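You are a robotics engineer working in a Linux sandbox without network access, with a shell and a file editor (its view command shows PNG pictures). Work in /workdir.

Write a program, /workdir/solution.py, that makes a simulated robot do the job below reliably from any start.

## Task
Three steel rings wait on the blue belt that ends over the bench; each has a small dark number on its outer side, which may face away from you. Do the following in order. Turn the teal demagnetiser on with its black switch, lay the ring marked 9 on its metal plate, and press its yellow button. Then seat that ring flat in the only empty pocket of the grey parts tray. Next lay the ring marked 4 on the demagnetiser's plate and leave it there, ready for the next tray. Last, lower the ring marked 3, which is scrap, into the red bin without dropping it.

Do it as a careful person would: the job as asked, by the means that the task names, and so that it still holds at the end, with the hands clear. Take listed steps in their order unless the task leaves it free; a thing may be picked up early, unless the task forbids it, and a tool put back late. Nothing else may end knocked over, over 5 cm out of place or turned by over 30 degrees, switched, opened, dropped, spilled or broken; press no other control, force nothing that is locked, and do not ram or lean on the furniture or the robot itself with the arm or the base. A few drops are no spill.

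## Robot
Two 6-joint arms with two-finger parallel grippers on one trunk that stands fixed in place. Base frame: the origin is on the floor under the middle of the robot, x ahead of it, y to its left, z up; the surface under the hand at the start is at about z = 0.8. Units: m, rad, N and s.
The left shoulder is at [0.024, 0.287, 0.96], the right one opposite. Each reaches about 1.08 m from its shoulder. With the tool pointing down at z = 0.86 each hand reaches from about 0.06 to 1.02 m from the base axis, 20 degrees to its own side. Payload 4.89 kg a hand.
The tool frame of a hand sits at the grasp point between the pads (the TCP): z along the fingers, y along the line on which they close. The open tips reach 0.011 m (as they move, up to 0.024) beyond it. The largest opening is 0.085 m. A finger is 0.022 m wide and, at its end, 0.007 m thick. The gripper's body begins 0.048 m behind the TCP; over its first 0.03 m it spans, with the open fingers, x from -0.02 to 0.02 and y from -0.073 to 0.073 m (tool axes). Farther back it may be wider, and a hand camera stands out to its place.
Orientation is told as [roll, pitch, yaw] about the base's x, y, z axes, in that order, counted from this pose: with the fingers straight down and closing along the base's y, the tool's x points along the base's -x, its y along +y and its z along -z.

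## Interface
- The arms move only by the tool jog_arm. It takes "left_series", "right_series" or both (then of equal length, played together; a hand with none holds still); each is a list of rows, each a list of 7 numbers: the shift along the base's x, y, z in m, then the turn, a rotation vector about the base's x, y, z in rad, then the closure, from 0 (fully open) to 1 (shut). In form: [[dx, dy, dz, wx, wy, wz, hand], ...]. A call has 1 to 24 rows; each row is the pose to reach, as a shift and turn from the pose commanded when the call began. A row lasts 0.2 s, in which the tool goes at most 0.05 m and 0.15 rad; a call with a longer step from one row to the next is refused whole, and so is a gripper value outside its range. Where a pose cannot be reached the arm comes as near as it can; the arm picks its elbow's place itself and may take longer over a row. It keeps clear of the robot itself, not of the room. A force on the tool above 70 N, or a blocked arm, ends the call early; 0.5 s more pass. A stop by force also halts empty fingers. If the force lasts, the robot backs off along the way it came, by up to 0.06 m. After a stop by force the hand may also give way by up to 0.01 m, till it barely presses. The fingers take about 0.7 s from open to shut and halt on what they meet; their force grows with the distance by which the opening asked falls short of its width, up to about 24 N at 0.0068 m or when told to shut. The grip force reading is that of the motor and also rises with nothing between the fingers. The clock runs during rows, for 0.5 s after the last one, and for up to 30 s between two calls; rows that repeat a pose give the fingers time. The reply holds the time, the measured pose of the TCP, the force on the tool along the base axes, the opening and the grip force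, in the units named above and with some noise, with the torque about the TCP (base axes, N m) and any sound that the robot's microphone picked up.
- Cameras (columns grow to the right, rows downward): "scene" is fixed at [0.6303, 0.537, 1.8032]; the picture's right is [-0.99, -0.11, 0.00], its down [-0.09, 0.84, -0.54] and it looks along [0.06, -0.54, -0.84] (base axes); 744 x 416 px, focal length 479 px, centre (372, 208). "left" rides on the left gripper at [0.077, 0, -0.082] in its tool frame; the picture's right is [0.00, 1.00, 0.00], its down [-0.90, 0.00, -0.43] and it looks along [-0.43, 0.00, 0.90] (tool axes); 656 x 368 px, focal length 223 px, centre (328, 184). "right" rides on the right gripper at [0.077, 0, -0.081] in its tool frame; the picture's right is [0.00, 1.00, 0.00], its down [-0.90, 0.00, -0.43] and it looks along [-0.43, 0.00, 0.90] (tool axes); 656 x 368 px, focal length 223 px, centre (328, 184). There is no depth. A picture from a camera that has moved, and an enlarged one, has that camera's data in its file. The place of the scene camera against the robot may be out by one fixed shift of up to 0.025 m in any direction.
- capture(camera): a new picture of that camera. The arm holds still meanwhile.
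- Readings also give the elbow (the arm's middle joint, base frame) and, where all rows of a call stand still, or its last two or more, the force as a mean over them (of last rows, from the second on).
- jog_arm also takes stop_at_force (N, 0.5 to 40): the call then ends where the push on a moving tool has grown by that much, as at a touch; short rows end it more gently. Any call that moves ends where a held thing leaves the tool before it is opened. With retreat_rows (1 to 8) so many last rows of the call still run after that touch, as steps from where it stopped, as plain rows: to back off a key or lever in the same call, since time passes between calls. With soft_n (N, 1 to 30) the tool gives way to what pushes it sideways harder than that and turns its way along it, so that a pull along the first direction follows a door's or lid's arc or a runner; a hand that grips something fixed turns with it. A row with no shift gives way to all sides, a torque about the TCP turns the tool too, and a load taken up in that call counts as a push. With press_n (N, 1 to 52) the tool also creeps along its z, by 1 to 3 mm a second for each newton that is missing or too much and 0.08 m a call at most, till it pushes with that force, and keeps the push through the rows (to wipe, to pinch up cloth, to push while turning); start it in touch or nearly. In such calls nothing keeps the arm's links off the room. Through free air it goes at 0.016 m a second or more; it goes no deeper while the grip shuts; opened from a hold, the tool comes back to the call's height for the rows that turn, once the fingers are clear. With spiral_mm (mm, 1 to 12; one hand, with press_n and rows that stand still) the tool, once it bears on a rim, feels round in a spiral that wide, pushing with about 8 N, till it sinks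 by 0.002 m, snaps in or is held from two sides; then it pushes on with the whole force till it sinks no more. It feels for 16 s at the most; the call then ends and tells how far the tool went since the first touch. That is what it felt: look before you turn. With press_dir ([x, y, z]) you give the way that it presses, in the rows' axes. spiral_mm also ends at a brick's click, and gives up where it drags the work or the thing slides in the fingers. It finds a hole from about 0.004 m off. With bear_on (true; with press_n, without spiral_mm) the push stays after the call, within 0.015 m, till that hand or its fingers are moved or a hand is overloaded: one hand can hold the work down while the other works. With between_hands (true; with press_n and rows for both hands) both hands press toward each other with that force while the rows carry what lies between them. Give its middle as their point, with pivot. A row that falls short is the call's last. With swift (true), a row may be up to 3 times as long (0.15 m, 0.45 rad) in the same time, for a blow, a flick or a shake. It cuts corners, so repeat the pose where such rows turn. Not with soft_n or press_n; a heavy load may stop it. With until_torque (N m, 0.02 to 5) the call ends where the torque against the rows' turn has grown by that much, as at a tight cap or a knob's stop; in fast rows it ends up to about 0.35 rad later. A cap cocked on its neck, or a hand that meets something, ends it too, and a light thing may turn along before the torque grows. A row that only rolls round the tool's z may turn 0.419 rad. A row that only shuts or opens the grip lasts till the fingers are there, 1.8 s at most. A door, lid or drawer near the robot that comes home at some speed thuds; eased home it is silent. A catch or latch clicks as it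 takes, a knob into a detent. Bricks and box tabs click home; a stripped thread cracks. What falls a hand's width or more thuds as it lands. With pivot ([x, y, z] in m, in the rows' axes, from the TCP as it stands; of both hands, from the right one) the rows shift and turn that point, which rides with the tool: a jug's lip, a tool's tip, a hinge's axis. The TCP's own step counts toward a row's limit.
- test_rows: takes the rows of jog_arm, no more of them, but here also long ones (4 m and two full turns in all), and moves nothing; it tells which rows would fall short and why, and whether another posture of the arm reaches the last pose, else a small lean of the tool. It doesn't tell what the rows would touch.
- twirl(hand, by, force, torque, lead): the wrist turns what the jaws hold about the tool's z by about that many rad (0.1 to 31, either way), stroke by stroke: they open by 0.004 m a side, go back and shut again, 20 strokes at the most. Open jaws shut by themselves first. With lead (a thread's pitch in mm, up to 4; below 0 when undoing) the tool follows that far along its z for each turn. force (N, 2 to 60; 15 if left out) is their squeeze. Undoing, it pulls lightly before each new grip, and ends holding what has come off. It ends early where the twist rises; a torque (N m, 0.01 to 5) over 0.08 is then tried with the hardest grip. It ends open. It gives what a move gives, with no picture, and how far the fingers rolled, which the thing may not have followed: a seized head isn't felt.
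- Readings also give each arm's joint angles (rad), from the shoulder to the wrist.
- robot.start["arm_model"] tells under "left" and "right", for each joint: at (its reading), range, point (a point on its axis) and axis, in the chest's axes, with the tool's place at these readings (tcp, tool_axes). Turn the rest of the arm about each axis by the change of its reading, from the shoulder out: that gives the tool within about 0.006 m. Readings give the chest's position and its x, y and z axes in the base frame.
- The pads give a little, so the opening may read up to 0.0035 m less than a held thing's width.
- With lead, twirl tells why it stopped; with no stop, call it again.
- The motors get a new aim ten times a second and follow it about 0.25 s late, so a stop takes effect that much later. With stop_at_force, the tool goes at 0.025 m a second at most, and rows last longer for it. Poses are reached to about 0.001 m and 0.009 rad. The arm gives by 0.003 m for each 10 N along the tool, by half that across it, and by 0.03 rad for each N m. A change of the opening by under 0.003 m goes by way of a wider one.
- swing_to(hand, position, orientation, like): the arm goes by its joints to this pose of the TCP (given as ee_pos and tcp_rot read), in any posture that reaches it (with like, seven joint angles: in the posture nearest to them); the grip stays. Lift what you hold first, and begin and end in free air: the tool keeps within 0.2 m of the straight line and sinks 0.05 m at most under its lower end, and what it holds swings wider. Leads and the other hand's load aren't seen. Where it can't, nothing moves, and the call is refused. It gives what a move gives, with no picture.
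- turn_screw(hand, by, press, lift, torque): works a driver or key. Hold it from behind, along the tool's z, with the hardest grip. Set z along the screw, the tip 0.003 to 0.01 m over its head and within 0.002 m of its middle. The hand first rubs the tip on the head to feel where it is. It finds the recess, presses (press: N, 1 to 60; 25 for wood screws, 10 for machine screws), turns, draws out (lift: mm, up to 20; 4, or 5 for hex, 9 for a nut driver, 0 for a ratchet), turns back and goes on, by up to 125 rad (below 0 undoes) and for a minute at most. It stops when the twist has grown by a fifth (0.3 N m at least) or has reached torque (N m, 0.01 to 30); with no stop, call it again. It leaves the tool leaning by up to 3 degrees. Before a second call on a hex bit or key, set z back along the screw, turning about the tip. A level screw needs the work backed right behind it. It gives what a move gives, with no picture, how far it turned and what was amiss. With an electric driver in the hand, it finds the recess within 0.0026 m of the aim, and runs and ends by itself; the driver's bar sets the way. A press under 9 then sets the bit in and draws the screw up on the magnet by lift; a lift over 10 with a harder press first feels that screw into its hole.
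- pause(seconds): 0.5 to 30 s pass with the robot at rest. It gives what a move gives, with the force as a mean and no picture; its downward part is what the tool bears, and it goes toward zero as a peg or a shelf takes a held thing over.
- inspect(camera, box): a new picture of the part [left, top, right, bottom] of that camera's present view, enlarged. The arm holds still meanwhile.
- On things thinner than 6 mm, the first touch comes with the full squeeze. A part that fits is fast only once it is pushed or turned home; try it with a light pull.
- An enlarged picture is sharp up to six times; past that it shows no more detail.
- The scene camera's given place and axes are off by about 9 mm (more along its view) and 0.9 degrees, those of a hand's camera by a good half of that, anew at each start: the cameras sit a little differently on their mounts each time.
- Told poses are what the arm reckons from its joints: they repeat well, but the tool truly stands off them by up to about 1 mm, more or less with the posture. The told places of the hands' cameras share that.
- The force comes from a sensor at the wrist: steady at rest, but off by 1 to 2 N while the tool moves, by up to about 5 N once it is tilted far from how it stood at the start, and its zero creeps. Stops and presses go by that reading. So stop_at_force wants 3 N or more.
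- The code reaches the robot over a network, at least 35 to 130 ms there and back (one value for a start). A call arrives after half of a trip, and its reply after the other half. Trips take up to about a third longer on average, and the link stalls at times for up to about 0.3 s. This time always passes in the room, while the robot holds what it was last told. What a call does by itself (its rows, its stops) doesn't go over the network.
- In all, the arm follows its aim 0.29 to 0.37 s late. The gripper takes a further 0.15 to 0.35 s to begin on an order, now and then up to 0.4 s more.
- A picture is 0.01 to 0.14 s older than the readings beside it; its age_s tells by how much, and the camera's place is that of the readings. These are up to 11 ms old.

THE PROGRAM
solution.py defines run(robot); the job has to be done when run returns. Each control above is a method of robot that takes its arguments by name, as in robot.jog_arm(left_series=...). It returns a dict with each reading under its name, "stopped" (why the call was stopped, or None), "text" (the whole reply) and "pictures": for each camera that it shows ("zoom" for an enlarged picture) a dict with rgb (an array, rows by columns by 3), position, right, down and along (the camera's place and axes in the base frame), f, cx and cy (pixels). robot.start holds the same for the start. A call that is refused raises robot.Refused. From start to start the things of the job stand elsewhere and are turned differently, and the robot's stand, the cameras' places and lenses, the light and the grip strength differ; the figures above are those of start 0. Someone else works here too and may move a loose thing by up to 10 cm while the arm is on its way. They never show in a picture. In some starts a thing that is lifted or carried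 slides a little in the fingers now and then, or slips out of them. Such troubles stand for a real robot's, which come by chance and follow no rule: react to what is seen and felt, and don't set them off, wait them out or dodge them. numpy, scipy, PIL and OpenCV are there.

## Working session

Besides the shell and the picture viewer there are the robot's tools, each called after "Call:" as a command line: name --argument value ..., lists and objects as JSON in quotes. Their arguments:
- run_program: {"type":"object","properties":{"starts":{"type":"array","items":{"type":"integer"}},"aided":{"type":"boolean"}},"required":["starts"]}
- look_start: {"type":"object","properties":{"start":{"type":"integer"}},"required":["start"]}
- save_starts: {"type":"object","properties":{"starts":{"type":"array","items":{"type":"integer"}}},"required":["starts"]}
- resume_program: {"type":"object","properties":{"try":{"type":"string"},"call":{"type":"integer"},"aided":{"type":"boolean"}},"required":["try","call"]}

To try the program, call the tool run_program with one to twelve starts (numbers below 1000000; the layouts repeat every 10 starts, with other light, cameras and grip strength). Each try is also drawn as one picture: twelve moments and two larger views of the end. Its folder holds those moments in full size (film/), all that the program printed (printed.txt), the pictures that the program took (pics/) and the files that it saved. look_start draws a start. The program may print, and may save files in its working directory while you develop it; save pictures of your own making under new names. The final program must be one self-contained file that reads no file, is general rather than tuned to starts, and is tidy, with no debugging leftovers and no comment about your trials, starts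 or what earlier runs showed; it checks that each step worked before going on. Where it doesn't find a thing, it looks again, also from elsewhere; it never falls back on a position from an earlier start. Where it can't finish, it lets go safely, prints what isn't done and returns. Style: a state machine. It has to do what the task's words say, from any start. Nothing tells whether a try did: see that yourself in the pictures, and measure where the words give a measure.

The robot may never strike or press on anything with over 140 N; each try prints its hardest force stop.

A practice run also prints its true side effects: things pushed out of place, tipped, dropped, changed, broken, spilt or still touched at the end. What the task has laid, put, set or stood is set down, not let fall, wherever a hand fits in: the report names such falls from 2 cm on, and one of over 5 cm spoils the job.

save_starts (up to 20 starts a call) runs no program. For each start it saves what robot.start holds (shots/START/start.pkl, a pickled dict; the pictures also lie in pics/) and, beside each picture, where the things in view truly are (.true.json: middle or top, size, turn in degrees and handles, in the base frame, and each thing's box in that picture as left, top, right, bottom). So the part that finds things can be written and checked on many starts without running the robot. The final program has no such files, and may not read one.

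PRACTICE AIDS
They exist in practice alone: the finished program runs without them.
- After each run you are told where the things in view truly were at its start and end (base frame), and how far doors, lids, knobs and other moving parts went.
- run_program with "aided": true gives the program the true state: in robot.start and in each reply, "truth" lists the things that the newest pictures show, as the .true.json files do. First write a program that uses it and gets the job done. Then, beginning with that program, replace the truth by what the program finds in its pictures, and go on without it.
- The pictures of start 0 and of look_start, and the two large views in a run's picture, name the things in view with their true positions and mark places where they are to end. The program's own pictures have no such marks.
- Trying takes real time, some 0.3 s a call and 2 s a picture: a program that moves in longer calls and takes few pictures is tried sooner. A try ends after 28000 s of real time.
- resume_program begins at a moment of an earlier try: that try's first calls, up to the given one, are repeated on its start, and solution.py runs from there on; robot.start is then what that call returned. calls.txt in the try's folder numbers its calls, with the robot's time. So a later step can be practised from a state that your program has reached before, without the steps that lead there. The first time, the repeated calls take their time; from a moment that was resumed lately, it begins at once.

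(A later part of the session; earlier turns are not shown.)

```bash
cd /workdir && sed -n 1,520p solution.py
```

```text
"""Demagnetise ring 9 and seat it in the tray, lay ring 4 on the plate, scrap ring 3.

A hand pose is [x, y, z, heading, lean]: heading is the way that the hand's camera side
faces, and lean tips the fingers that way about the (always level) closing line.
"""
import itertools
from dataclasses import dataclass, field

import cv2
import numpy as np
from scipy import ndimage, optimize, spatial
from scipy.spatial.transform import Rotation

rad = np.radians
UP = np.array([0.0, 0.0, 1.0])

# Nominal heights of the work place; the cameras and the touch refine them.
BENCH_Z = 0.80
BELT_Z = BENCH_Z + 0.080
POCKET_Z = BENCH_Z + 0.005
CASE_Z = BENCH_Z + 0.047
PLATE_Z = BENCH_Z + 0.050
CARRY_Z = BENCH_Z + 0.175

# Shapes of the things.
RING_R, RING_H = 0.040, 0.026
HOLE_R, HOLE_CIRCLE = 0.0022, 0.0341
HOLE_ANGLES = rad([-30.0, 30.0, 90.0, 150.0, 210.0])
HOLES = HOLE_CIRCLE * np.c_[np.cos(HOLE_ANGLES), np.sin(HOLE_ANGLES), np.zeros(5)]
POCKET_PITCH = 0.093
BIN_SIZE = np.array([0.235, 0.150, 0.125])

# The gripper.
MAX_OPENING = 0.085
SHUT_TIP_IN_TOOL = np.array([-0.011, 0.0, 0.024])
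CAMERA_IN_TOOL = np.array([0.077, 0.0, -0.082])
CAMERA_AXES_IN_TOOL = np.array([[0.0, -0.903, -0.429], [1.0, 0.0, 0.0], [0.0, -0.429, 0.903]])


class Trouble(Exception):
    """A step did not work out; it may be tried again."""


def turn(vector):
    return Rotation.from_rotvec(vector).as_matrix()


def unit(angle):
    return np.array([np.cos(angle), np.sin(angle), 0.0])


def bearing(vector):
    return float(np.arctan2(vector[1], vector[0]))


def wrap(angle, period=2 * np.pi):
    return (angle + period / 2) % period - period / 2


def gap(a, b):
    """Level distance between two places."""
    return float(np.hypot(a[0] - b[0], a[1] - b[1]))


def fit_similarity(model, seen):
    """The complex factor and shift that map the model's points best onto the seen ones."""
    centred = model - model.mean()
    factor = np.vdot(centred, seen) / np.vdot(centred, centred)
    return factor, seen.mean() - factor * model.mean()


def make_pose(place, heading, lean=0.0):
    return np.array([place[0], place[1], place[2], heading, lean], float)


def raised(pose, z):
    return np.array([pose[0], pose[1], z, pose[3], pose[4]])


def tool_axes(pose):
    ahead, c, s = unit(pose[3]), np.cos(pose[4]), np.sin(pose[4])
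    x, z = c * ahead + s * UP, s * ahead - c * UP
    return np.column_stack([x, np.cross(z, x), z])


# ---------------------------------------------------------------- pictures

@dataclass
class View:
    """A picture with its pinhole camera; the columns of axes are right, down and along."""
    rgb: np.ndarray
    position: np.ndarray
    axes: np.ndarray
    f: float
    centre: np.ndarray

    @classmethod
    def of(cls, picture):
        axes = np.column_stack([picture[k] for k in ("right", "down", "along")]).astype(float)
        u, _, vt = np.linalg.svd(axes)
        return cls(np.asarray(picture["rgb"], np.uint8), np.array(picture["position"], float), u @ vt,
                   float(picture["f"]), np.array([picture["cx"], picture["cy"]], float) - 0.5)

    def remounted(self, mount):
        """The same picture with the camera shifted and turned on its mount."""
        return View(self.rgb, self.position + self.axes @ mount[:3], self.axes @ turn(mount[3:]),
                    self.f, self.centre)

    @property
    def size(self):
        return np.array(self.rgb.shape[1::-1])

    def local(self, points):
        return (np.asarray(points, float) - self.position) @ self.axes

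    def project(self, points):
        local = self.local(points)
        return self.centre + self.f * local[..., :2] / np.maximum(local[..., 2:], 1e-3)

    def on_level(self, pixels, z):
        pixels = np.asarray(pixels, float)
        rays = np.concatenate([(pixels - self.centre) / self.f, np.ones_like(pixels[..., :1])], -1)
        rays = rays @ self.axes.T
        return self.position + rays * (z - self.position[2]) / np.minimum(rays[..., 2:], -1e-3)

    def shows(self, points, margin=0):
        pixels = self.project(points)
        return np.all((pixels >= margin) & (pixels <= self.size - 1 - margin), axis=-1)

    def grey(self):
        return self.rgb.astype(np.float32).mean(axis=2)

    def sample(self, image, points):
        """Values of an image of this view at a 2D array of points; zero outside the frame."""
        pixels = np.clip(self.project(points), -10, 5000).astype(np.float32)
        return cv2.remap(image, pixels[..., 0], pixels[..., 1], cv2.INTER_LINEAR)


class Plan:
    """A level grid on which pictures are redrawn as seen from straight above."""

    def __init__(self, low, high, z, step):
        self.low, self.z, self.step = np.array(low[:2], float), z, step
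        x, y = np.meshgrid(np.arange(low[0], high[0], step), np.arange(low[1], high[1], step))
        self.points = np.stack([x, y, np.full_like(x, z)], -1)

    @classmethod
    def around(cls, place, half, step):
        return cls(place[:2] - half, place[:2] + half, place[2], step)

    def place(self, cell):
        """The place of a (column, row) cell."""
        return np.append(self.low + np.asarray(cell, float) * self.step, self.z)


def disc(radius):
    size = 2 * int(round(radius)) + 1
    return cv2.getStructuringElement(cv2.MORPH_ELLIPSE, (size, size))


def hue_mask(rgb, low, high, saturation, value=30):
    """Pixels with a hue from low up to high degrees, once the picture's colour cast is taken out."""
    smooth = cv2.GaussianBlur(rgb.astype(np.float32), (0, 0), 0.7)
    some = smooth[::4, ::4].reshape(-1, 3)
    greys = some[(np.ptp(some, axis=1) < 0.22 * some.max(axis=1)) & (some.max(axis=1) > 70)]
    if len(greys) > 0.1 * len(some):
        smooth /= np.median(greys / greys.mean(axis=1, keepdims=True), axis=0)
    hue, strength, brightness = cv2.split(cv2.cvtColor(smooth, cv2.COLOR_RGB2HSV))
    within = (hue - low) % 360 <= (high - low) % 360
    return (within & (strength >= saturation) & (brightness >= value)).astype(np.uint8)


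def blobs(mask):
    """The connected parts of a mask as arrays of (column, row) cells, the largest first."""
    labels, _ = ndimage.label(mask)
    parts = []
    for number, window in enumerate(ndimage.find_objects(labels), 1):
        cells = np.argwhere(labels[window] == number)[:, ::-1] + (window[1].start, window[0].start)
        parts.append(cells.astype(np.float32))
    return sorted(parts, key=len, reverse=True)


# ---------------------------------------------------------------- rings

LEVEL = np.eye(3)
TIPS = [turn(rad([a, b, 0])) for a, b in itertools.product(range(-42, 43, 7), repeat=2) if np.hypot(a, b) < 45]


@dataclass
class Sighting:
    """A ring's pose: the middle of its top face and its axes, z being that face's normal."""
    top: np.ndarray
    axes: np.ndarray

    @property
    def middle(self):
        return self.top - self.axes[:, 2] * RING_H / 2

    @property
    def yaw(self):
        return bearing(self.axes[:, 0])

    @property
    def tilt(self):
        return float(np.arccos(np.clip(self.axes[2, 2], -1, 1)))

    def pitch(self, heading):
        """How far the face's normal is tipped toward this heading."""
        return float(np.arctan2(self.axes[:, 2] @ unit(heading), self.axes[2, 2]))

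    def points(self, local):
        return self.top + local @ self.axes.T

    def wall(self, angles, depth, radius=RING_R):
        """Points at these angles round the ring, so far under its top face."""
        angles, depth, radius = np.broadcast_arrays(angles, depth, radius)
        return self.points(np.stack([radius * np.cos(angles), radius * np.sin(angles), -depth], -1))


def dark_spots(view, plan):
    """Places on the plan that look like the black holes in a ring's top face."""
    grey = view.grey()
    scale = view.f * plan.step / max(view.local(plan.points.mean(axis=(0, 1)))[2], 0.05)
    if scale > 1.5:
        grey = cv2.GaussianBlur(grey, (0, 0), 0.4 * scale)
    flat = cv2.GaussianBlur(view.sample(grey, plan.points), (0, 0), 0.0006 / plan.step)
    reach = 1.5 * HOLE_R / plan.step
    round_about = np.sort([np.roll(flat, (round(reach * np.sin(a)), round(reach * np.cos(a))), (0, 1))
                           for a in np.arange(8) * np.pi / 4], axis=0)
    contrast = (round_about[1] - flat) / (round_about[1] + 12)
    contrast = cv2.GaussianBlur(np.maximum(contrast, 0), (0, 0), 0.0007 / plan.step)
    peaks = np.argwhere((contrast > 0.16) & (contrast == cv2.dilate(contrast, disc(0.004 / plan.step))))
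    peaks = peaks[np.argsort(-contrast[tuple(peaks.T)])[:400]]
    return plan.points[tuple(peaks.T)]


def hole_patterns(view, spots, tips, least):
    """Rough ring poses, lying like one of the tips, of which at least so many holes fall on the spots.

    Yields each with the numbers of those holes and their pixels, the best pose first.
    """
    model, found = HOLES[:, 0] + 1j * HOLES[:, 1], {}
    for axes in tips:
        rays = (spots - view.position) @ axes
        depths = np.maximum(-rays[:, 2], 0.02)
        flat = (rays[:, 0] + 1j * rays[:, 1]) / depths
        tree = spatial.KDTree(np.c_[flat.real, flat.imag])
        spacing = np.abs(flat[:, None] - flat) * depths[:, None] / HOLE_CIRCLE
        first, second = np.nonzero((spacing > 0.8) & (spacing < 1.25))
        for k in (1,) if least == len(HOLES) else range(len(HOLES) - 1):
            twist = (flat[second] - flat[first]) / (model[k + 1] - model[k])
            expected = flat[first, None] + twist[:, None] * (model - model[k])
            misses, nearest = tree.query(np.stack([expected.real, expected.imag], -1))
            misses = np.minimum(misses * depths[first, None], 0.008)
            nearest[misses > 0.0045] = -1
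            for row in np.nonzero(np.sum(nearest >= 0, axis=1) >= least)[0]:
                key, score = tuple(nearest[row]), misses[row].sum()
                if key not in found or score < found[key][0]:
                    found[key] = score, axes, flat, nearest[row]
    for _, axes, flat, nearest in sorted(found.values(), key=lambda item: item[0]):
        which = np.nonzero(nearest >= 0)[0]
        twist, middle = fit_similarity(model[which], flat[nearest[which]])
        top = view.position + axes @ [middle.real, middle.imag, -1.0] / abs(twist)
        yield Sighting(top, axes @ turn(UP * np.angle(twist))), which, view.project(spots[nearest[which]])


def fit_holes(view, which, pixels, guess, stiffness):
    """The pose that puts these holes on these pixels; stiffness holds its tilt near the guess."""
    def pose(v):
        return Sighting(guess.top + v[:3], guess.axes @ turn(v[3:]))

    metres = view.local(guess.top)[2] / view.f

    def misses(v):
        miss = (view.project(pose(v).points(HOLES[which])) - pixels).ravel() * metres
        return np.append(miss, stiffness * v[3:5]) * 1000

    fit = optimize.least_squares(misses, np.zeros(6), method="lm")
    return pose(fit.x), float(np.abs(fit.fun[:-2]).max()) / 1000


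def centre_holes(view, grey, ring):
    """Which holes show plainly near where this pose has them, and their exact pixels."""
    span = np.linspace(-0.004, 0.004, 33)
    patch = np.stack([*np.meshgrid(span, span), np.zeros((33, 33))], -1)
    radius = np.linalg.norm(patch, axis=-1)
    which, pixels = [], []
    for k, hole in enumerate(HOLES):
        points = ring.points(hole + patch)
        if not view.shows(points[::32, ::32]).all():
            continue
        values = view.sample(grey, points)
        core = np.percentile(values[radius < 0.002], 20)
        rim = np.percentile(values[(radius > 0.0028) & (radius < 0.0038)], 35)
        if rim - core < 0.25 * (rim + 12):
            continue
        weight = np.clip((rim - values) / (rim - core) * 2.5 - 1.0, 0, 1) * (radius < 0.0034)
        if 0.4 < weight.sum() * (span[1] - span[0]) ** 2 / (np.pi * HOLE_R ** 2) < 1.5:
            which.append(k)
            pixels.append(view.project(np.tensordot(weight, points, 2) / weight.sum()))
    return which, np.array(pixels)


def outline_share(view, grey, ring):
    """The share of the top face's outer edge that shows as an edge in the picture."""
    angles = np.linspace(0, 2 * np.pi, 72, endpoint=False)[:, None]
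    points = ring.wall(angles, 0.0005, RING_R + np.linspace(-0.002, 0.002, 9))
    values = view.sample(grey, points)[view.shows(points).all(axis=1)]
    if len(values) < 36:
        return 0.0
    return float(np.mean(np.ptp(values, axis=1) > 0.12 * (values.max(axis=1) + 30)))


def roughness(view, grey, ring):
    """How much the shade varies from point to point round the top face, between its holes."""
    angles = rad(np.arange(0.0, 360.0, 3.0))
    points = ring.wall(angles[np.abs(wrap(angles[:, None] - HOLE_ANGLES)).min(axis=1) > rad(7)], 0.0, 0.0365)
    return float(np.abs(np.diff(np.log(view.sample(grey, points[view.shows(points)][None]) + 12))).mean())


def settle_ring(view, grey, rough, which, pixels):
    """Sharpen a rough pose on the holes; None if no ring is there."""
    ring, miss = fit_holes(view, which, pixels, rough, 0.004)
    if miss > 0.002:
        return None
    pixel = view.local(ring.top)[2] / view.f
    stiffness, allowed = 0.002 if pixel < 0.0005 else 0.02, 0.0003 + 0.4 * pixel
    for _ in range(3):
        which, pixels = centre_holes(view, grey, ring)
        if len(which) < 4:
            return None
        ring, miss = fit_holes(view, which, pixels, ring, stiffness)
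    if len(which) == len(HOLES) and allowed < miss < allowed + 0.0008:
        # Light from below may shine through one hole and shift its dark part.
        fits = [fit_holes(view, np.delete(which, k), np.delete(pixels, k, 0), ring, stiffness) for k in which]
        ring, miss = min(fits, key=lambda fit: fit[1])
        allowed /= 2
    if miss > allowed or outline_share(view, grey, ring) < 0.7 or roughness(view, grey, ring) > 0.12:
        return None
    if len(which) == len(HOLES):
        return ring
    # Four holes fit more than one pose: it has to lie as supposed, with no hole where the ring has none.
    blank = view.sample(grey, ring.wall(rad([[-90.0, -98.0, -82.0]]), 0.0, HOLE_CIRCLE))[0]
    as_supposed = ring.axes[:, 2] @ rough.axes[:, 2] > np.cos(rad(12))
    return ring if as_supposed and blank[0] > 0.5 * blank[1:].min() else None


def find_rings(view, plan, likely=LEVEL, any_tip=False):
    """Yield the rings near the plan's level that lie about as is likely, then those tipped any way."""
    spots, grey, rings = dark_spots(view, plan), view.grey(), []
    if len(spots) < 4:
        return
    for tips, least in [([likely], 4), (TIPS if any_tip else [], 5)]:
        for rough, which, pixels in itertools.islice(hole_patterns(view, spots, tips, least), 80):
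            if any(gap(*view.on_level(view.project([ring.top, rough.top]), plan.z)) < 0.03 for ring in rings):
                continue
            ring = settle_ring(view, grey, rough, which, pixels)
            if ring is not None:
                rings.append(ring)
                yield ring


def merged(better, others):
    """The better sightings, and those of the others that are of further rings."""
    return better + [ring for ring in others if all(gap(ring.top, known.top) > 0.04 for known in better)]


def fit_mount(tracks):
    """A hand camera's error on its mount, from level rings that it saw from several poses.

    Each track lists (view, sighting) of one ring, both by the camera's told place.
    Gives the error and the typical misfit that remains.
    """
    def misses(mount):
        out = []
        for track in tracks:
            tops = []
            for view, ring in track:
                true = view.remounted(mount)
                tops.append(true.position + true.axes @ view.local(ring.top))
                out.append((true.axes @ view.axes.T @ ring.axes[:, 2])[:2] / rad(1.0))
            out.append((tops - np.mean(tops, axis=0)).ravel() / 0.0004)
        return np.concatenate(out + [mount[:3] / 0.005, mount[3:] / rad(0.5)])

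    fit = optimize.least_squares(misses, np.zeros(6), x_scale=0.005, loss="soft_l1")
    return fit.x, float(np.sqrt(np.mean(fit.fun ** 2)))


# ---------------------------------------------------------------- the numbers on the rings

# Pen strokes of upright hand-written digits, in mm to the right and downward.
STROKES = {
    3: [[(-3.6, -7.4), (-1.9, -8.9), (0.3, -9.6), (2.3, -8.9), (3.2, -6.9), (2.8, -4.9), (1.0, -2.6), (-0.7, -0.9),
         (1.3, 0.9), (3.2, 3.1), (3.7, 5.4), (2.8, 8.1), (0.5, 9.6), (-1.7, 9.1), (-3.5, 7.4)]],
    4: [[(0.7, -9.0), (-4.0, 2.7), (4.2, 2.7)], [(2.0, -3.7), (1.7, 9.0)]],
    9: [[(3.4, -6.1), (0.9, -7.9), (-1.4, -7.9), (-3.0, -5.9), (-3.0, -2.6), (-1.4, -0.6), (0.7, -0.9), (2.4, -3.4),
         (3.4, -6.1), (2.2, -2.1), (0.1, 3.1), (-1.9, 6.4), (-3.5, 7.9)]],
}
WALL_STEP = 0.0005
WALL_ANGLES = np.linspace(0, 2 * np.pi, round(2 * np.pi * RING_R / WALL_STEP), endpoint=False)
WALL_DEPTHS = np.arange(0.001, RING_H - 0.002, WALL_STEP)
GLYPH_WIDTH, GLYPH_HEIGHT = 35, 42
SECTORS = np.arange(72) * 2 * np.pi / 72


def glyphs(digit):
    """Pictures of a digit in several slants and sizes, on the grid of the unrolled wall."""
    fine = 4
    middle = np.array([GLYPH_WIDTH, GLYPH_HEIGHT]) * fine / 2
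    for slant, wide, tall in itertools.product((0.0, 0.15, 0.3, 0.45), (1.0, 1.2), (0.9, 1.0)):
        canvas = np.zeros((GLYPH_HEIGHT * fine, GLYPH_WIDTH * fine), np.uint8)
        for stroke in STROKES[digit]:
            line = np.array(stroke) @ [[wide, 0], [-slant * tall, tall]] * 0.001 / WALL_STEP * fine + middle
            cv2.polylines(canvas, [np.round(line).astype(np.int32)], False, 255, 2 * fine)
        small = cv2.resize(canvas, (GLYPH_WIDTH, GLYPH_HEIGHT), interpolation=cv2.INTER_AREA)
        yield cv2.GaussianBlur(small.astype(np.float32), (0, 0), 1.1)


GLYPHS = {digit: list(glyphs(digit)) for digit in STROKES}


def facing(ring, angles, eye):
    """How squarely the wall faces the eye at these angles: 1 head-on, 0 edge-on."""
    points = ring.wall(angles, RING_H / 2)
    sight = eye - points
    return np.sum((points - ring.middle) * sight, axis=-1) / RING_R / np.linalg.norm(sight, axis=-1)


def digit_likeness(view, ring):
    """For each digit, how well the best place on the ring's visible wall resembles it."""
    start = bearing(ring.axes.T @ (view.position - ring.top)) + np.pi
    angles = start + WALL_ANGLES
    points = ring.wall(angles[None, :], WALL_DEPTHS[:, None])
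    usable = np.nonzero((facing(ring, angles, view.position) > 0.15) & view.shows(points).all(axis=0))[0]
    if len(usable) < GLYPH_WIDTH:
        return dict.fromkeys(GLYPHS, 0.0)
    points = points[:, usable[0]:usable[-1] + 1]
    wall = view.sample(cv2.GaussianBlur(view.grey(), (0, 0), 0.6), points)
    wall = np.log(cv2.GaussianBlur(wall, (0, 0), 0.6) + 8)
    ink = cv2.GaussianBlur(np.minimum(cv2.morphologyEx(wall, cv2.MORPH_BLACKHAT, disc(4)), 0.5), (0, 0), 0.8)
    return {digit: max(float(cv2.matchTemplate(ink, glyph, cv2.TM_CCOEFF_NORMED).max()) for glyph in variants)
            for digit, variants in GLYPHS.items()}


def behind_fingers(view, pixels):
    """Whether the open gripper may cover these pixels of a hand camera's whole picture."""
    aside = np.abs(pixels[..., 0] - view.centre[0]) / view.f
    below = (pixels[..., 1] - view.centre[1]) / view.f
    return below > np.interp(aside, [0.32, 0.34, 0.56, 0.80, 1.50], [0.56, 0.06, 0.06, 0.32, 0.48])


def past_fingers(view, points):
    return view.shows(points, 6) & ~behind_fingers(view, view.project(points))


def legible_sectors(view, ring, others):
    """The sectors of a ring's wall in which this view would show a whole digit well."""
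    if not past_fingers(view, ring.wall(SECTORS[::6, None], np.array([0.0, RING_H]))).all():
        return np.zeros(len(SECTORS), bool)
    sharp = facing(ring, SECTORS, view.position) > max(0.3, view.local(ring.top)[2])
    feet = ring.wall(SECTORS, RING_H - 0.003)
    for other in others:
        rays = view.position - feet
        rise = max(other.top[2] - feet[0, 2], 0.0) / rays[:, 2:]
        for share in (0.5, 1.0):
            sharp &= np.linalg.norm((feet + share * rise * rays - other.top)[:, :2], axis=1) > RING_R
    return ndimage.minimum_filter1d(sharp, 5, mode="wrap")


# ---------------------------------------------------------------- the other things

def teal(rgb):
    return hue_mask(rgb, 145, 195, 0.14)


def blue(rgb):
    return hue_mask(rgb, 212, 250, 0.52, 45)


def red(rgb):
    return hue_mask(rgb, 335, 18, 0.33)


def yellow(rgb):
    return hue_mask(rgb, 35, 70, 0.35, 90)


def coloured_patch(view, colour, z, least_area):
    """The middle of the largest patch of a colour on the bench, or None."""
    plan = Plan((0.15, -0.7), (1.1, 0.6), z, 0.004)
    parts = blobs(view.sample(colour(view.rgb), plan.points))
    if not parts or len(parts[0]) * plan.step ** 2 < least_area:
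        return None
    return plan.place(cv2.minAreaRect(parts[0])[0])


@dataclass
class Block:
    """An upright box that the gripper has to keep out of; its place is the middle of its top."""
    top: np.ndarray
    heading: float
    half: tuple
    rounding: float = 0.0

    def distance(self, points):
        local = np.abs((points - self.top) @ turn(UP * self.heading)[:, :2]) - self.half
        aside = np.linalg.norm(np.maximum(local, 0), axis=-1) + np.minimum(local.max(axis=-1), 0) - self.rounding
        return np.maximum(aside, points[..., 2] - self.top[2])


@dataclass
class Belt:
    """The blue belt: the middle of its near end, and the way from there along it."""
    end: np.ndarray
    heading: float
    half_width = 0.06

    def place(self, along, aside=0.0, above=0.0):
        return self.end + along * unit(self.heading) + aside * unit(self.heading + np.pi / 2) + above * UP
```

```bash
cd /workdir && sed -n 520,950p solution.py
```

```text
    def local(self, place):
        return (place[:3] - self.end) @ turn(UP * self.heading)

    def carries(self, ring):
        along, aside, above = self.local(ring.top)
        return along > 0 and abs(aside) < self.half_width and abs(above - RING_H) < 0.02

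    def blocks(self):
        """Its body, its end stop and the two posts of its light barrier."""
        posts = [Block(self.place(0.03, side * 0.077, 0.021), self.heading, (0.014, 0.007)) for side in (-1, 1)]
        return [Block(self.place(0.6, 0, -0.002), self.heading, (0.6, 0.07)),
                Block(self.place(-0.009, 0, 0.015), self.heading, (0.005, 0.072)), *posts]


def find_belt(view):
    """The blue strip of the belt's width that lies over the bench, or None."""
    plan = Plan((0.3, -0.7), (1.0, 0.5), BELT_Z, 0.003)
    points = plan.points[view.sample(blue(view.rgb), plan.points) > 0]
    if len(points) * plan.step ** 2 < 0.012:
        return None
    edges = np.arange(-1.5, 1.5, 0.002)
    half = round(Belt.half_width / 0.002)
    window = np.r_[-2 * np.ones(8), np.ones(2 * half), -2 * np.ones(8)]

    def best_strip(heading):
        score = np.convolve(np.histogram(points @ unit(heading + np.pi / 2), edges)[0], window, "same")
        return score.max(), heading, edges[score.argmax()]

    score, heading, aside = max(best_strip(heading) for heading in rad(np.arange(-45, 45.5, 0.5)))
    along = points[np.abs(points @ unit(heading + np.pi / 2) - aside) < Belt.half_width] @ unit(heading)
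    if score * plan.step ** 2 < 0.012 or np.ptp(along) < 0.25:
        return None
    end = (np.sort(along)[12] - 0.005) * unit(heading) + aside * unit(heading + np.pi / 2) + BELT_Z * UP
    return Belt(end, heading)


@dataclass
class Demagnetiser:
    plate: np.ndarray
    button: np.ndarray
    switch: np.ndarray
    button_height = 0.014
    handle_height = 0.030
    throw = rad(-60)

    @property
    def off_bearing(self):
        """The way that the switch points when it is off."""
        return bearing(self.switch - self.plate) - np.pi / 2

    @property
    def display(self):
        """The middle of the figures on the gauss display."""
        return self.switch + 0.059 * unit(self.off_bearing) + 0.008 * unit(self.off_bearing + np.pi / 2)

    def blocks(self):
        middle = self.plate + 0.045 * unit(self.off_bearing + np.pi / 2)
        return [Block(middle - 0.002 * UP, self.off_bearing, (0.085, 0.12)),
                Block(self.switch + self.handle_height * UP, 0.0, (0, 0), 0.018),
                Block(self.button + self.button_height * UP, 0.0, (0, 0), 0.015)]


def find_button(view, near):
    """The foot of the yellow button, or None."""
    plan = Plan.around(np.append(near[:2], CASE_Z + Demagnetiser.button_height - 0.002), 0.16, 0.001)
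    for part in blobs(view.sample(yellow(view.rgb), plan.points)):
        (_, _), sides, _ = cv2.minAreaRect(part)
        if 0.014 < min(sides) * plan.step and max(sides) * plan.step < 0.034:
            return np.append(plan.place(part.mean(axis=0))[:2], CASE_Z)
    return None


def find_knob(view, near, half, step):
    """The foot of the switch, found as a black disc in a bright bezel on the teal case, or None."""
    plan = Plan.around(np.append(near[:2], CASE_Z + 0.006), half, step)
    grey = view.sample(view.grey(), plan.points)
    case = view.sample(teal(view.rgb), plan.points).astype(np.float32)
    if not case.any():
        return None
    shade = np.clip(grey / np.median(grey[case > 0]), 0.65, 1.35)
    span = np.arange(-round(0.022 / step), round(0.022 / step) + 1) * step
    radius = np.hypot(*np.meshgrid(span, span))
    pattern = np.select([radius < 0.0143, radius < 0.0166], [-1.0, 1.0]).astype(np.float32)
    match = cv2.matchTemplate(shade, pattern, cv2.TM_CCOEFF_NORMED)
    surround = ((radius > 0.019) & (radius < 0.022)).astype(np.float32)
    match[cv2.matchTemplate(case, surround / surround.sum(), cv2.TM_CCORR) < 0.3] = 0
    _, score, _, corner = cv2.minMaxLoc(match)
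    return np.append(plan.place(np.add(corner, len(span) // 2))[:2], CASE_Z) if score > 0.4 else None


def find_demagnetiser(view, near):
    """The plate, found as the large gap in the teal case, and the controls; or None."""
    plan = Plan.around(np.append(near[:2], PLATE_Z), 0.22, 0.001)
    case = view.sample(teal(view.rgb), plan.points)
    parts = blobs(cv2.morphologyEx(case, cv2.MORPH_CLOSE, disc(3)))
    button = find_button(view, near)
    if not parts or button is None:
        return None
    whole = cv2.fillConvexPoly(np.zeros_like(case), cv2.convexHull(parts[0].astype(np.int32)), 1)
    plates = blobs(cv2.morphologyEx(whole & (1 - case), cv2.MORPH_OPEN, disc(25)))
    switch = find_knob(view, button, 0.09, 0.001)
    if not plates or switch is None:
        return None
    middle, sides, _ = cv2.minAreaRect(plates[0])
    if not 0.105 < min(sides) * plan.step <= max(sides) * plan.step < 0.15:
        return None
    return Demagnetiser(plan.place(middle), button, switch)


def switch_bearing(view, foot):
    """The way that the white line on the switch's handle points, or None."""
    angles = rad(np.arange(0.0, 360.0, 2.0))
    rays = np.array([unit(a) for a in angles])[:, None, :] * np.linspace(0.005, 0.010, 11)[:, None]
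    bright = view.sample(view.grey(), foot + Demagnetiser.handle_height * UP + rays).mean(axis=1)
    if bright.max() < 1.6 * np.median(bright):
        return None
    weight = np.maximum(bright - (bright.max() + np.median(bright)) / 2, 0)
    return float(np.angle(weight @ np.exp(1j * angles)))


def display_figures(view, demagnetiser):
    """The dark marks on the part of the display that holds the figures."""
    across, along = np.meshgrid(np.arange(-0.010, 0.010, 0.0004), np.arange(-0.018, 0.018, 0.0004))
    offsets = np.stack([across, along, np.zeros_like(along)], -1) @ turn(UP * demagnetiser.off_bearing).T
    grey = np.log(view.sample(cv2.GaussianBlur(view.grey(), (0, 0), 1.0), demagnetiser.display + offsets) + 8)
    return cv2.GaussianBlur(cv2.morphologyEx(grey, cv2.MORPH_BLACKHAT, disc(5)), (0, 0), 0.8)


def same_figures(first, second):
    return cv2.matchTemplate(first, second[4:-4, 4:-4], cv2.TM_CCOEFF_NORMED).max() > 0.88


@dataclass
class Tray:
    """The middle of the empty pocket's floor, the way its walls run and the rings in the others."""
    pocket: np.ndarray
    heading: float
    rings: list


def find_tray(rings):
    """The one free place in the two by three grid that five of these rings stand on, or None."""
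    level = [ring for ring in rings if abs(ring.top[2] - POCKET_Z - RING_H) < 0.015 and ring.tilt < rad(6)]
    for five in itertools.combinations(level, 5):
        spots = np.array([complex(*ring.top[:2]) for ring in five])
        steps = (spots[:, None] - spots).ravel()
        steps = steps[np.abs(np.abs(steps) - POCKET_PITCH) < 0.012]
        if len(steps) < 10:
            continue
        step = POCKET_PITCH * np.exp(1j * np.angle(np.sum(steps ** 4)) / 4)
        cells = np.round((spots - spots[0]) / step)
        free = [complex(i, j) for i in range(int(cells.real.min()), int(cells.real.max()) + 1)
                for j in range(int(cells.imag.min()), int(cells.imag.max()) + 1) if complex(i, j) not in cells]
        step, origin = fit_similarity(cells, spots)
        if len(free) == 1 and np.abs(origin + step * cells - spots).max() < 0.007:
            pocket = origin + step * free[0]
            return Tray(np.array([pocket.real, pocket.imag, POCKET_Z]), float(np.angle(step)), list(five))
    return None


@dataclass
class Bin:
    """The red bin: the middle of its foot and the way to its low front wall."""
    foot: np.ndarray
    heading: float
    front_height = 0.065
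    floor_height = 0.004

    def panels(self):
        """The corners of its floor and of its four walls."""
        corners = np.array([[1, 1, 0], [-1, 1, 0], [-1, -1, 0], [1, -1, 0]]) * BIN_SIZE / 2
        heights = [BIN_SIZE[2]] * 3 + [self.front_height]
        walls = [[a, b, b + h * UP, a + h * UP] for a, b, h in zip(corners, np.roll(corners, -1, 0), heights)]
        return self.foot + np.array([corners, *walls]) @ turn(UP * self.heading).T

    def block(self):
        return Block(self.foot + BIN_SIZE[2] * UP, self.heading, BIN_SIZE[:2] / 2)

    def holds(self, place):
        return self.block().distance(place) < 0


def find_bin(view, near, hidden):
    """Fit the bin's outline to the red in a picture, leaving out the hidden pixels; None if it won't fit."""
    seen = cv2.morphologyEx(red(view.rgb), cv2.MORPH_CLOSE, disc(2)) & ~hidden
    worth = np.where(hidden, 0, np.where(seen, 1, -1)).astype(np.float32)

    def cover(v):
        mask = np.zeros_like(seen)
        for panel in view.project(Bin(np.array([v[0], v[1], BENCH_Z]), v[2]).panels()):
            cv2.fillConvexPoly(mask, np.round(np.clip(panel, -3000, 3000) * 16).astype(np.int32), 1, shift=4)
        return mask

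    def misfit(v):
        return -cv2.mean(worth, cover(v))[0] * cv2.countNonZero(cover(v))

    def refine(start, size):
        simplex = start + np.vstack([np.zeros(3), np.diag([size, size, 8 * size])])
        return optimize.minimize(misfit, start, method="Nelder-Mead",
                                 options={"initial_simplex": simplex, "xatol": size / 40, "fatol": 30})

    rough = min((refine(np.array([near[0], near[1], heading]), 0.04) for heading in np.arange(6) * np.pi / 3),
                key=lambda fit: fit.fun).x
    best = min((refine(rough + [0, 0, flip], 0.008) for flip in (0, np.pi)), key=lambda fit: fit.fun).x
    covered = cover(best) & ~hidden
    both = np.count_nonzero(covered & seen)
    if both < 2500 or both < 0.9 * np.count_nonzero(covered) or both < 0.8 * len(blobs(seen)[0]):
        return None
    return Bin(np.array([best[0], best[1], BENCH_Z]), best[2])


# ---------------------------------------------------------------- arms

STRETCHED_BEND, LEAST_BEND, EASY_BEND = 0.12, 0.22, 0.40
LEAST_WRIST_Z, EASY_WRIST_Z = BENCH_Z + 0.165, BENCH_Z + 0.185


class Chain:
    """An arm's kinematics, to tell beforehand which poses it reaches."""

    def __init__(self, model, chest):
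        self.used = [i for i, (low, high) in enumerate(model["range"]) if high > low]
        self.rest = np.array(model["at"])[self.used]
        self.points = np.array(model["point"])[self.used] + chest
        self.axes = np.array(model["axis"])[self.used]
        self.tcp = np.array(model["tcp"]) + chest
        self.tool = np.array(model["tool_axes"]).T
        self.low, self.high = np.array(model["range"])[self.used].T
        self.base = self.points[0]
        self.sense = self.axes[0, 2]

    def forward(self, joints):
        """The tool's place and axes, and each joint's point and axis."""
        spins = Rotation.from_rotvec(self.axes * (joints - self.rest)[:, None]).as_matrix()
        axes, shift, points, lines = np.eye(3), np.zeros(3), [], []
        for point, line, spin in zip(self.points, self.axes, spins):
            points.append(axes @ point + shift)
            lines.append(axes @ line)
            axes = axes @ spin
            shift = points[-1] - axes @ point
        return axes @ self.tcp + shift, axes @ self.tool, np.array(points), np.array(lines)

    def solve(self, pose, joints, margin=0.01):
        """The joint angles near these for a pose, so far within their limits; or None."""
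        wanted = tool_axes(pose)
        for _ in range(25):
            tcp, axes, points, lines = self.forward(joints)
            error = np.append(pose[:3] - tcp, 0.3 * Rotation.from_matrix(wanted @ axes.T).as_rotvec())
            if np.linalg.norm(error) < 5e-4:
                return joints if np.all((joints > self.low + margin) & (joints < self.high - margin)) else None
            jacobian = np.vstack([np.cross(lines, tcp - points).T, 0.3 * lines.T])
            step = np.linalg.solve(jacobian.T @ jacobian + 1e-5 * np.eye(6), jacobian.T @ error)
            joints = joints + step * min(1.0, 0.5 / np.abs(step).max())
            joints[2] = max(joints[2], 0.05)
        return None

    def azimuth(self, place):
        """The bearing of the arm's plane when the hand is at this place."""
        offset = (self.tcp - self.base) @ self.axes[1]
        return bearing(place[:2] - self.base[:2]) - np.arcsin(np.clip(offset / gap(place, self.base), -1, 1))

    def unwound(self, pose):
        """The pose with its heading counted the way that the wrist can turn to it."""
        azimuth = self.azimuth(pose)
        return make_pose(pose, azimuth + (pose[3] - azimuth) % (2 * np.pi), pose[4])

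    def posture(self, pose):
        """How far the elbow is still bent at a pose, and how high the wrist is; zeros if out of reach."""
        pose = self.unwound(pose)
        azimuth = self.azimuth(pose)
        roll = self.sense * (azimuth + np.pi - pose[3])
        joints = self.solve(pose, np.array([self.sense * azimuth, 0.3, 1.5, 1.7, 1.57, roll]), 0.06)
        return (0.0, 0.0) if joints is None else (joints[2], self.forward(joints)[2][3, 2])

    def follows(self, poses, joints):
        """Whether the arm can go in straight lines through these poses."""
        for a, b in zip(poses, poses[1:]):
            for share in np.linspace(0, 1, 2 + int(stride(a, b) / 0.08))[1:]:
                joints = self.solve(a + share * (b - a), joints)
                if joints is None:
                    return False
        return True


def stride(a, b):
    """The length of a move, a turn counting as the shift that takes equally long."""
    return max(np.linalg.norm(b[:3] - a[:3]), np.hypot(*(b[3:] - a[3:])) / 3)


class Hand:
    """One arm with its gripper and its camera."""

    def __init__(self, robot, side):
        self.robot, self.side = robot, side
        self.reading = robot.start
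        self.chain = Chain(robot.start["arm_model"][side], np.array(robot.start["chest position"]))
        self.closure = 0.0
        self.mount = np.zeros(6)
        self.calibrated = False
        self.frame = View.of(robot.start["pictures"][side])

    def read(self, name):
        return np.array(self.reading[f"{self.side}_{name}"], float)

    @property
    def joints(self):
        return self.read("joint angles")[self.chain.used]

    @property
    def axes(self):
        return Rotation.from_euler("xyz", self.read("tcp_rot")).as_matrix() @ np.diag([-1.0, 1.0, -1.0])

    @property
    def pose(self):
        axes, joints = self.axes, self.joints
        heading = bearing(axes[:, 1]) + np.pi / 2
        by_joints = self.chain.sense * (joints[0] - joints[5]) + np.pi
        lean = np.arctan2(axes[:, 2] @ unit(heading), -axes[2, 2])
        return make_pose(self.read("ee_pos"), by_joints + wrap(heading - by_joints), lean)

    def jog(self, poses, **options):
        """Play these poses as rows; gives why the call was stopped, or None."""
        place, axes = self.read("ee_pos"), self.axes
        rows = [[*(pose[:3] - place), *Rotation.from_matrix(tool_axes(pose) @ axes.T).as_rotvec(), self.closure]
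                for pose in poses]
        self.reading = self.robot.jog_arm(**{f"{self.side}_series": np.array(rows).tolist()}, **options)
        return self.reading["stopped"]

    def line(self, goal, step=0.04, **options):
        """Go straight to a pose, setting off and arriving gently; gives why it stopped, or None."""
        start = self.pose
        goal = self.chain.unwound(goal)
        pieces = int(np.ceil(max(stride(start, goal) / (18 * step), abs(goal[3] - start[3]) / 2.6, 1e-6)))
        for piece in range(1, pieces + 1):
            a, b = self.pose, start + (goal - start) * piece / pieces
            count = max(1, int(np.ceil(stride(a, b) / step)))
            pace = np.ones(count) if options or count < 2 else np.r_[0.33, 0.67, np.ones(count - 1), 0.67, 0.33]
            stopped = self.jog([a + share * (b - a) for share in np.cumsum(pace) / pace.sum()], **options)
            if stopped:
                return stopped
        return None

    def move(self, goal, step=0.04):
        """A straight move through free air, which has to arrive."""
        stopped = self.line(goal, step)
        if stopped or np.linalg.norm(self.pose[:3] - goal[:3]) > 0.006:
            raise Trouble(f"the {self.side} hand did not get to its pose ({stopped})")

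    def route(self, goal):
        """Poses that lead to the goal at a clear height, drawing the arm in to turn if need be."""
        def drawn_in(pose, radius):
            out = gap(pose, self.chain.base)
            place = pose[:3] - unit(bearing(pose[:3] - self.chain.base)) * (out - np.clip(out, 0.5, radius))
            return make_pose(place, pose[3] + self.chain.azimuth(place) - self.chain.azimuth(pose), pose[4])

        def over(pose):
            high = raised(pose, max(pose[2], CARRY_Z))
            stretched = gap(pose, self.chain.base) > 0.85 and self.chain.posture(high)[0] < 1.5 * STRETCHED_BEND
            return drawn_in(high, gap(pose, self.chain.base) - 0.01) if stretched else high

        start, goal = self.pose, self.chain.unwound(goal)
        first, last, detours = over(start), over(goal), [[]]
        for radius in (0.85, 0.68):
            a, b = drawn_in(first, radius), drawn_in(last, radius)
            detours += [[b], [a], [a, b]]
        for detour in detours:
            poses = [start, first, *detour, last, goal]
            if self.chain.follows(poses, self.joints):
                return [b for a, b in zip(poses, poses[1:]) if stride(a, b) > 5e-4]
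        return None

    def can_go(self, goal, least_bend=LEAST_BEND):
        return self.chain.posture(goal)[0] > least_bend and self.route(goal) is not None

    def travel(self, goal, step=0.04):
        poses = self.route(goal)
        if poses is None:
            raise Trouble(f"the {self.side} hand finds no way to {np.round(goal, 2)}")
        for pose in poses:
            self.move(pose, step)

    def set_opening(self, opening):
        self.closure = float(np.clip(1 - opening / MAX_OPENING, 0, 1))
        self.reading = self.robot.jog_arm(**{f"{self.side}_series": [[0.0] * 6 + [self.closure]] * 2})

    def look(self):
        picture = self.robot.capture(camera=self.side)["pictures"][self.side]
        return View.of(picture).remounted(self.mount)

    def camera_at(self, pose):
        """The view that the camera would have at this pose, without a picture of its own."""
        axes = tool_axes(pose)
        return View(self.frame.rgb, pose[:3] + axes @ CAMERA_IN_TOOL, axes @ CAMERA_AXES_IN_TOOL,
                    self.frame.f, self.frame.centre).remounted(self.mount)

    def zoom(self, place, half):
        """An enlarged picture of a level square of this half width round a place, or None."""
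        view = self.camera_at(self.pose)
        box = enlarging_box(view, place, half)
        if box is None:
            return None
        return View.of(self.robot.inspect(camera=self.side, box=box)["pictures"]["zoom"]).remounted(self.mount)


def enlarging_box(view, place, half):
    """The part of a picture that holds a ring-high disc with this top and radius, or None."""
    rim = place + half * np.array([unit(a) for a in np.arange(12) * np.pi / 6])
    pixels = view.project(np.vstack([rim, rim - UP * RING_H]))
    low = np.clip(np.floor(pixels.min(axis=0)), 0, view.size)
    high = np.clip(np.ceil(pixels.max(axis=0)), 0, view.size)
    if not view.shows(place) or np.min(high - low) < 12:
        return None
    return [int(v) for v in (*low, *high)]


# ---------------------------------------------------------------- the job

# Corners of the open gripper in the tool frame, from the fingertips back to the camera and the wrist.
GRIPPER_CORNERS = np.array([
    (x, side * y, z) for side in (-1, 1) for x, y, z in [
        (-0.011, 0.043, 0.012), (0.011, 0.043, 0.012), (0.0, 0.043, 0.012), (-0.011, 0.050, 0.012),
        (0.011, 0.050, 0.012), (-0.008, 0.056, 0.005), (0.008, 0.056, 0.005), (-0.011, 0.043, -0.010),
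        (-0.011, 0.057, -0.010), (-0.012, 0.058, -0.025), (-0.018, 0.076, -0.033), (0.018, 0.076, -0.033),
        (-0.02, 0.0, -0.048), (-0.018, 0.072, -0.090), (-0.055, 0.015, -0.085), (0.092, 0.016, -0.085),
        (0.104, 0.016, -0.109), (-0.04, 0.02, -0.15), (-0.045, 0.03, -0.22)]])
ALL_HEADINGS = rad(np.arange(0.0, 360.0, 5.0))
ALL_LEANS = rad([0, 10, 20, 30, 40, 45, 50, 53])
BIN_LEAN = rad(13)
BIN_SHIFT = 0.019
HOOK_LEAN, HOOK_END_LEAN = rad(57), rad(49)
```

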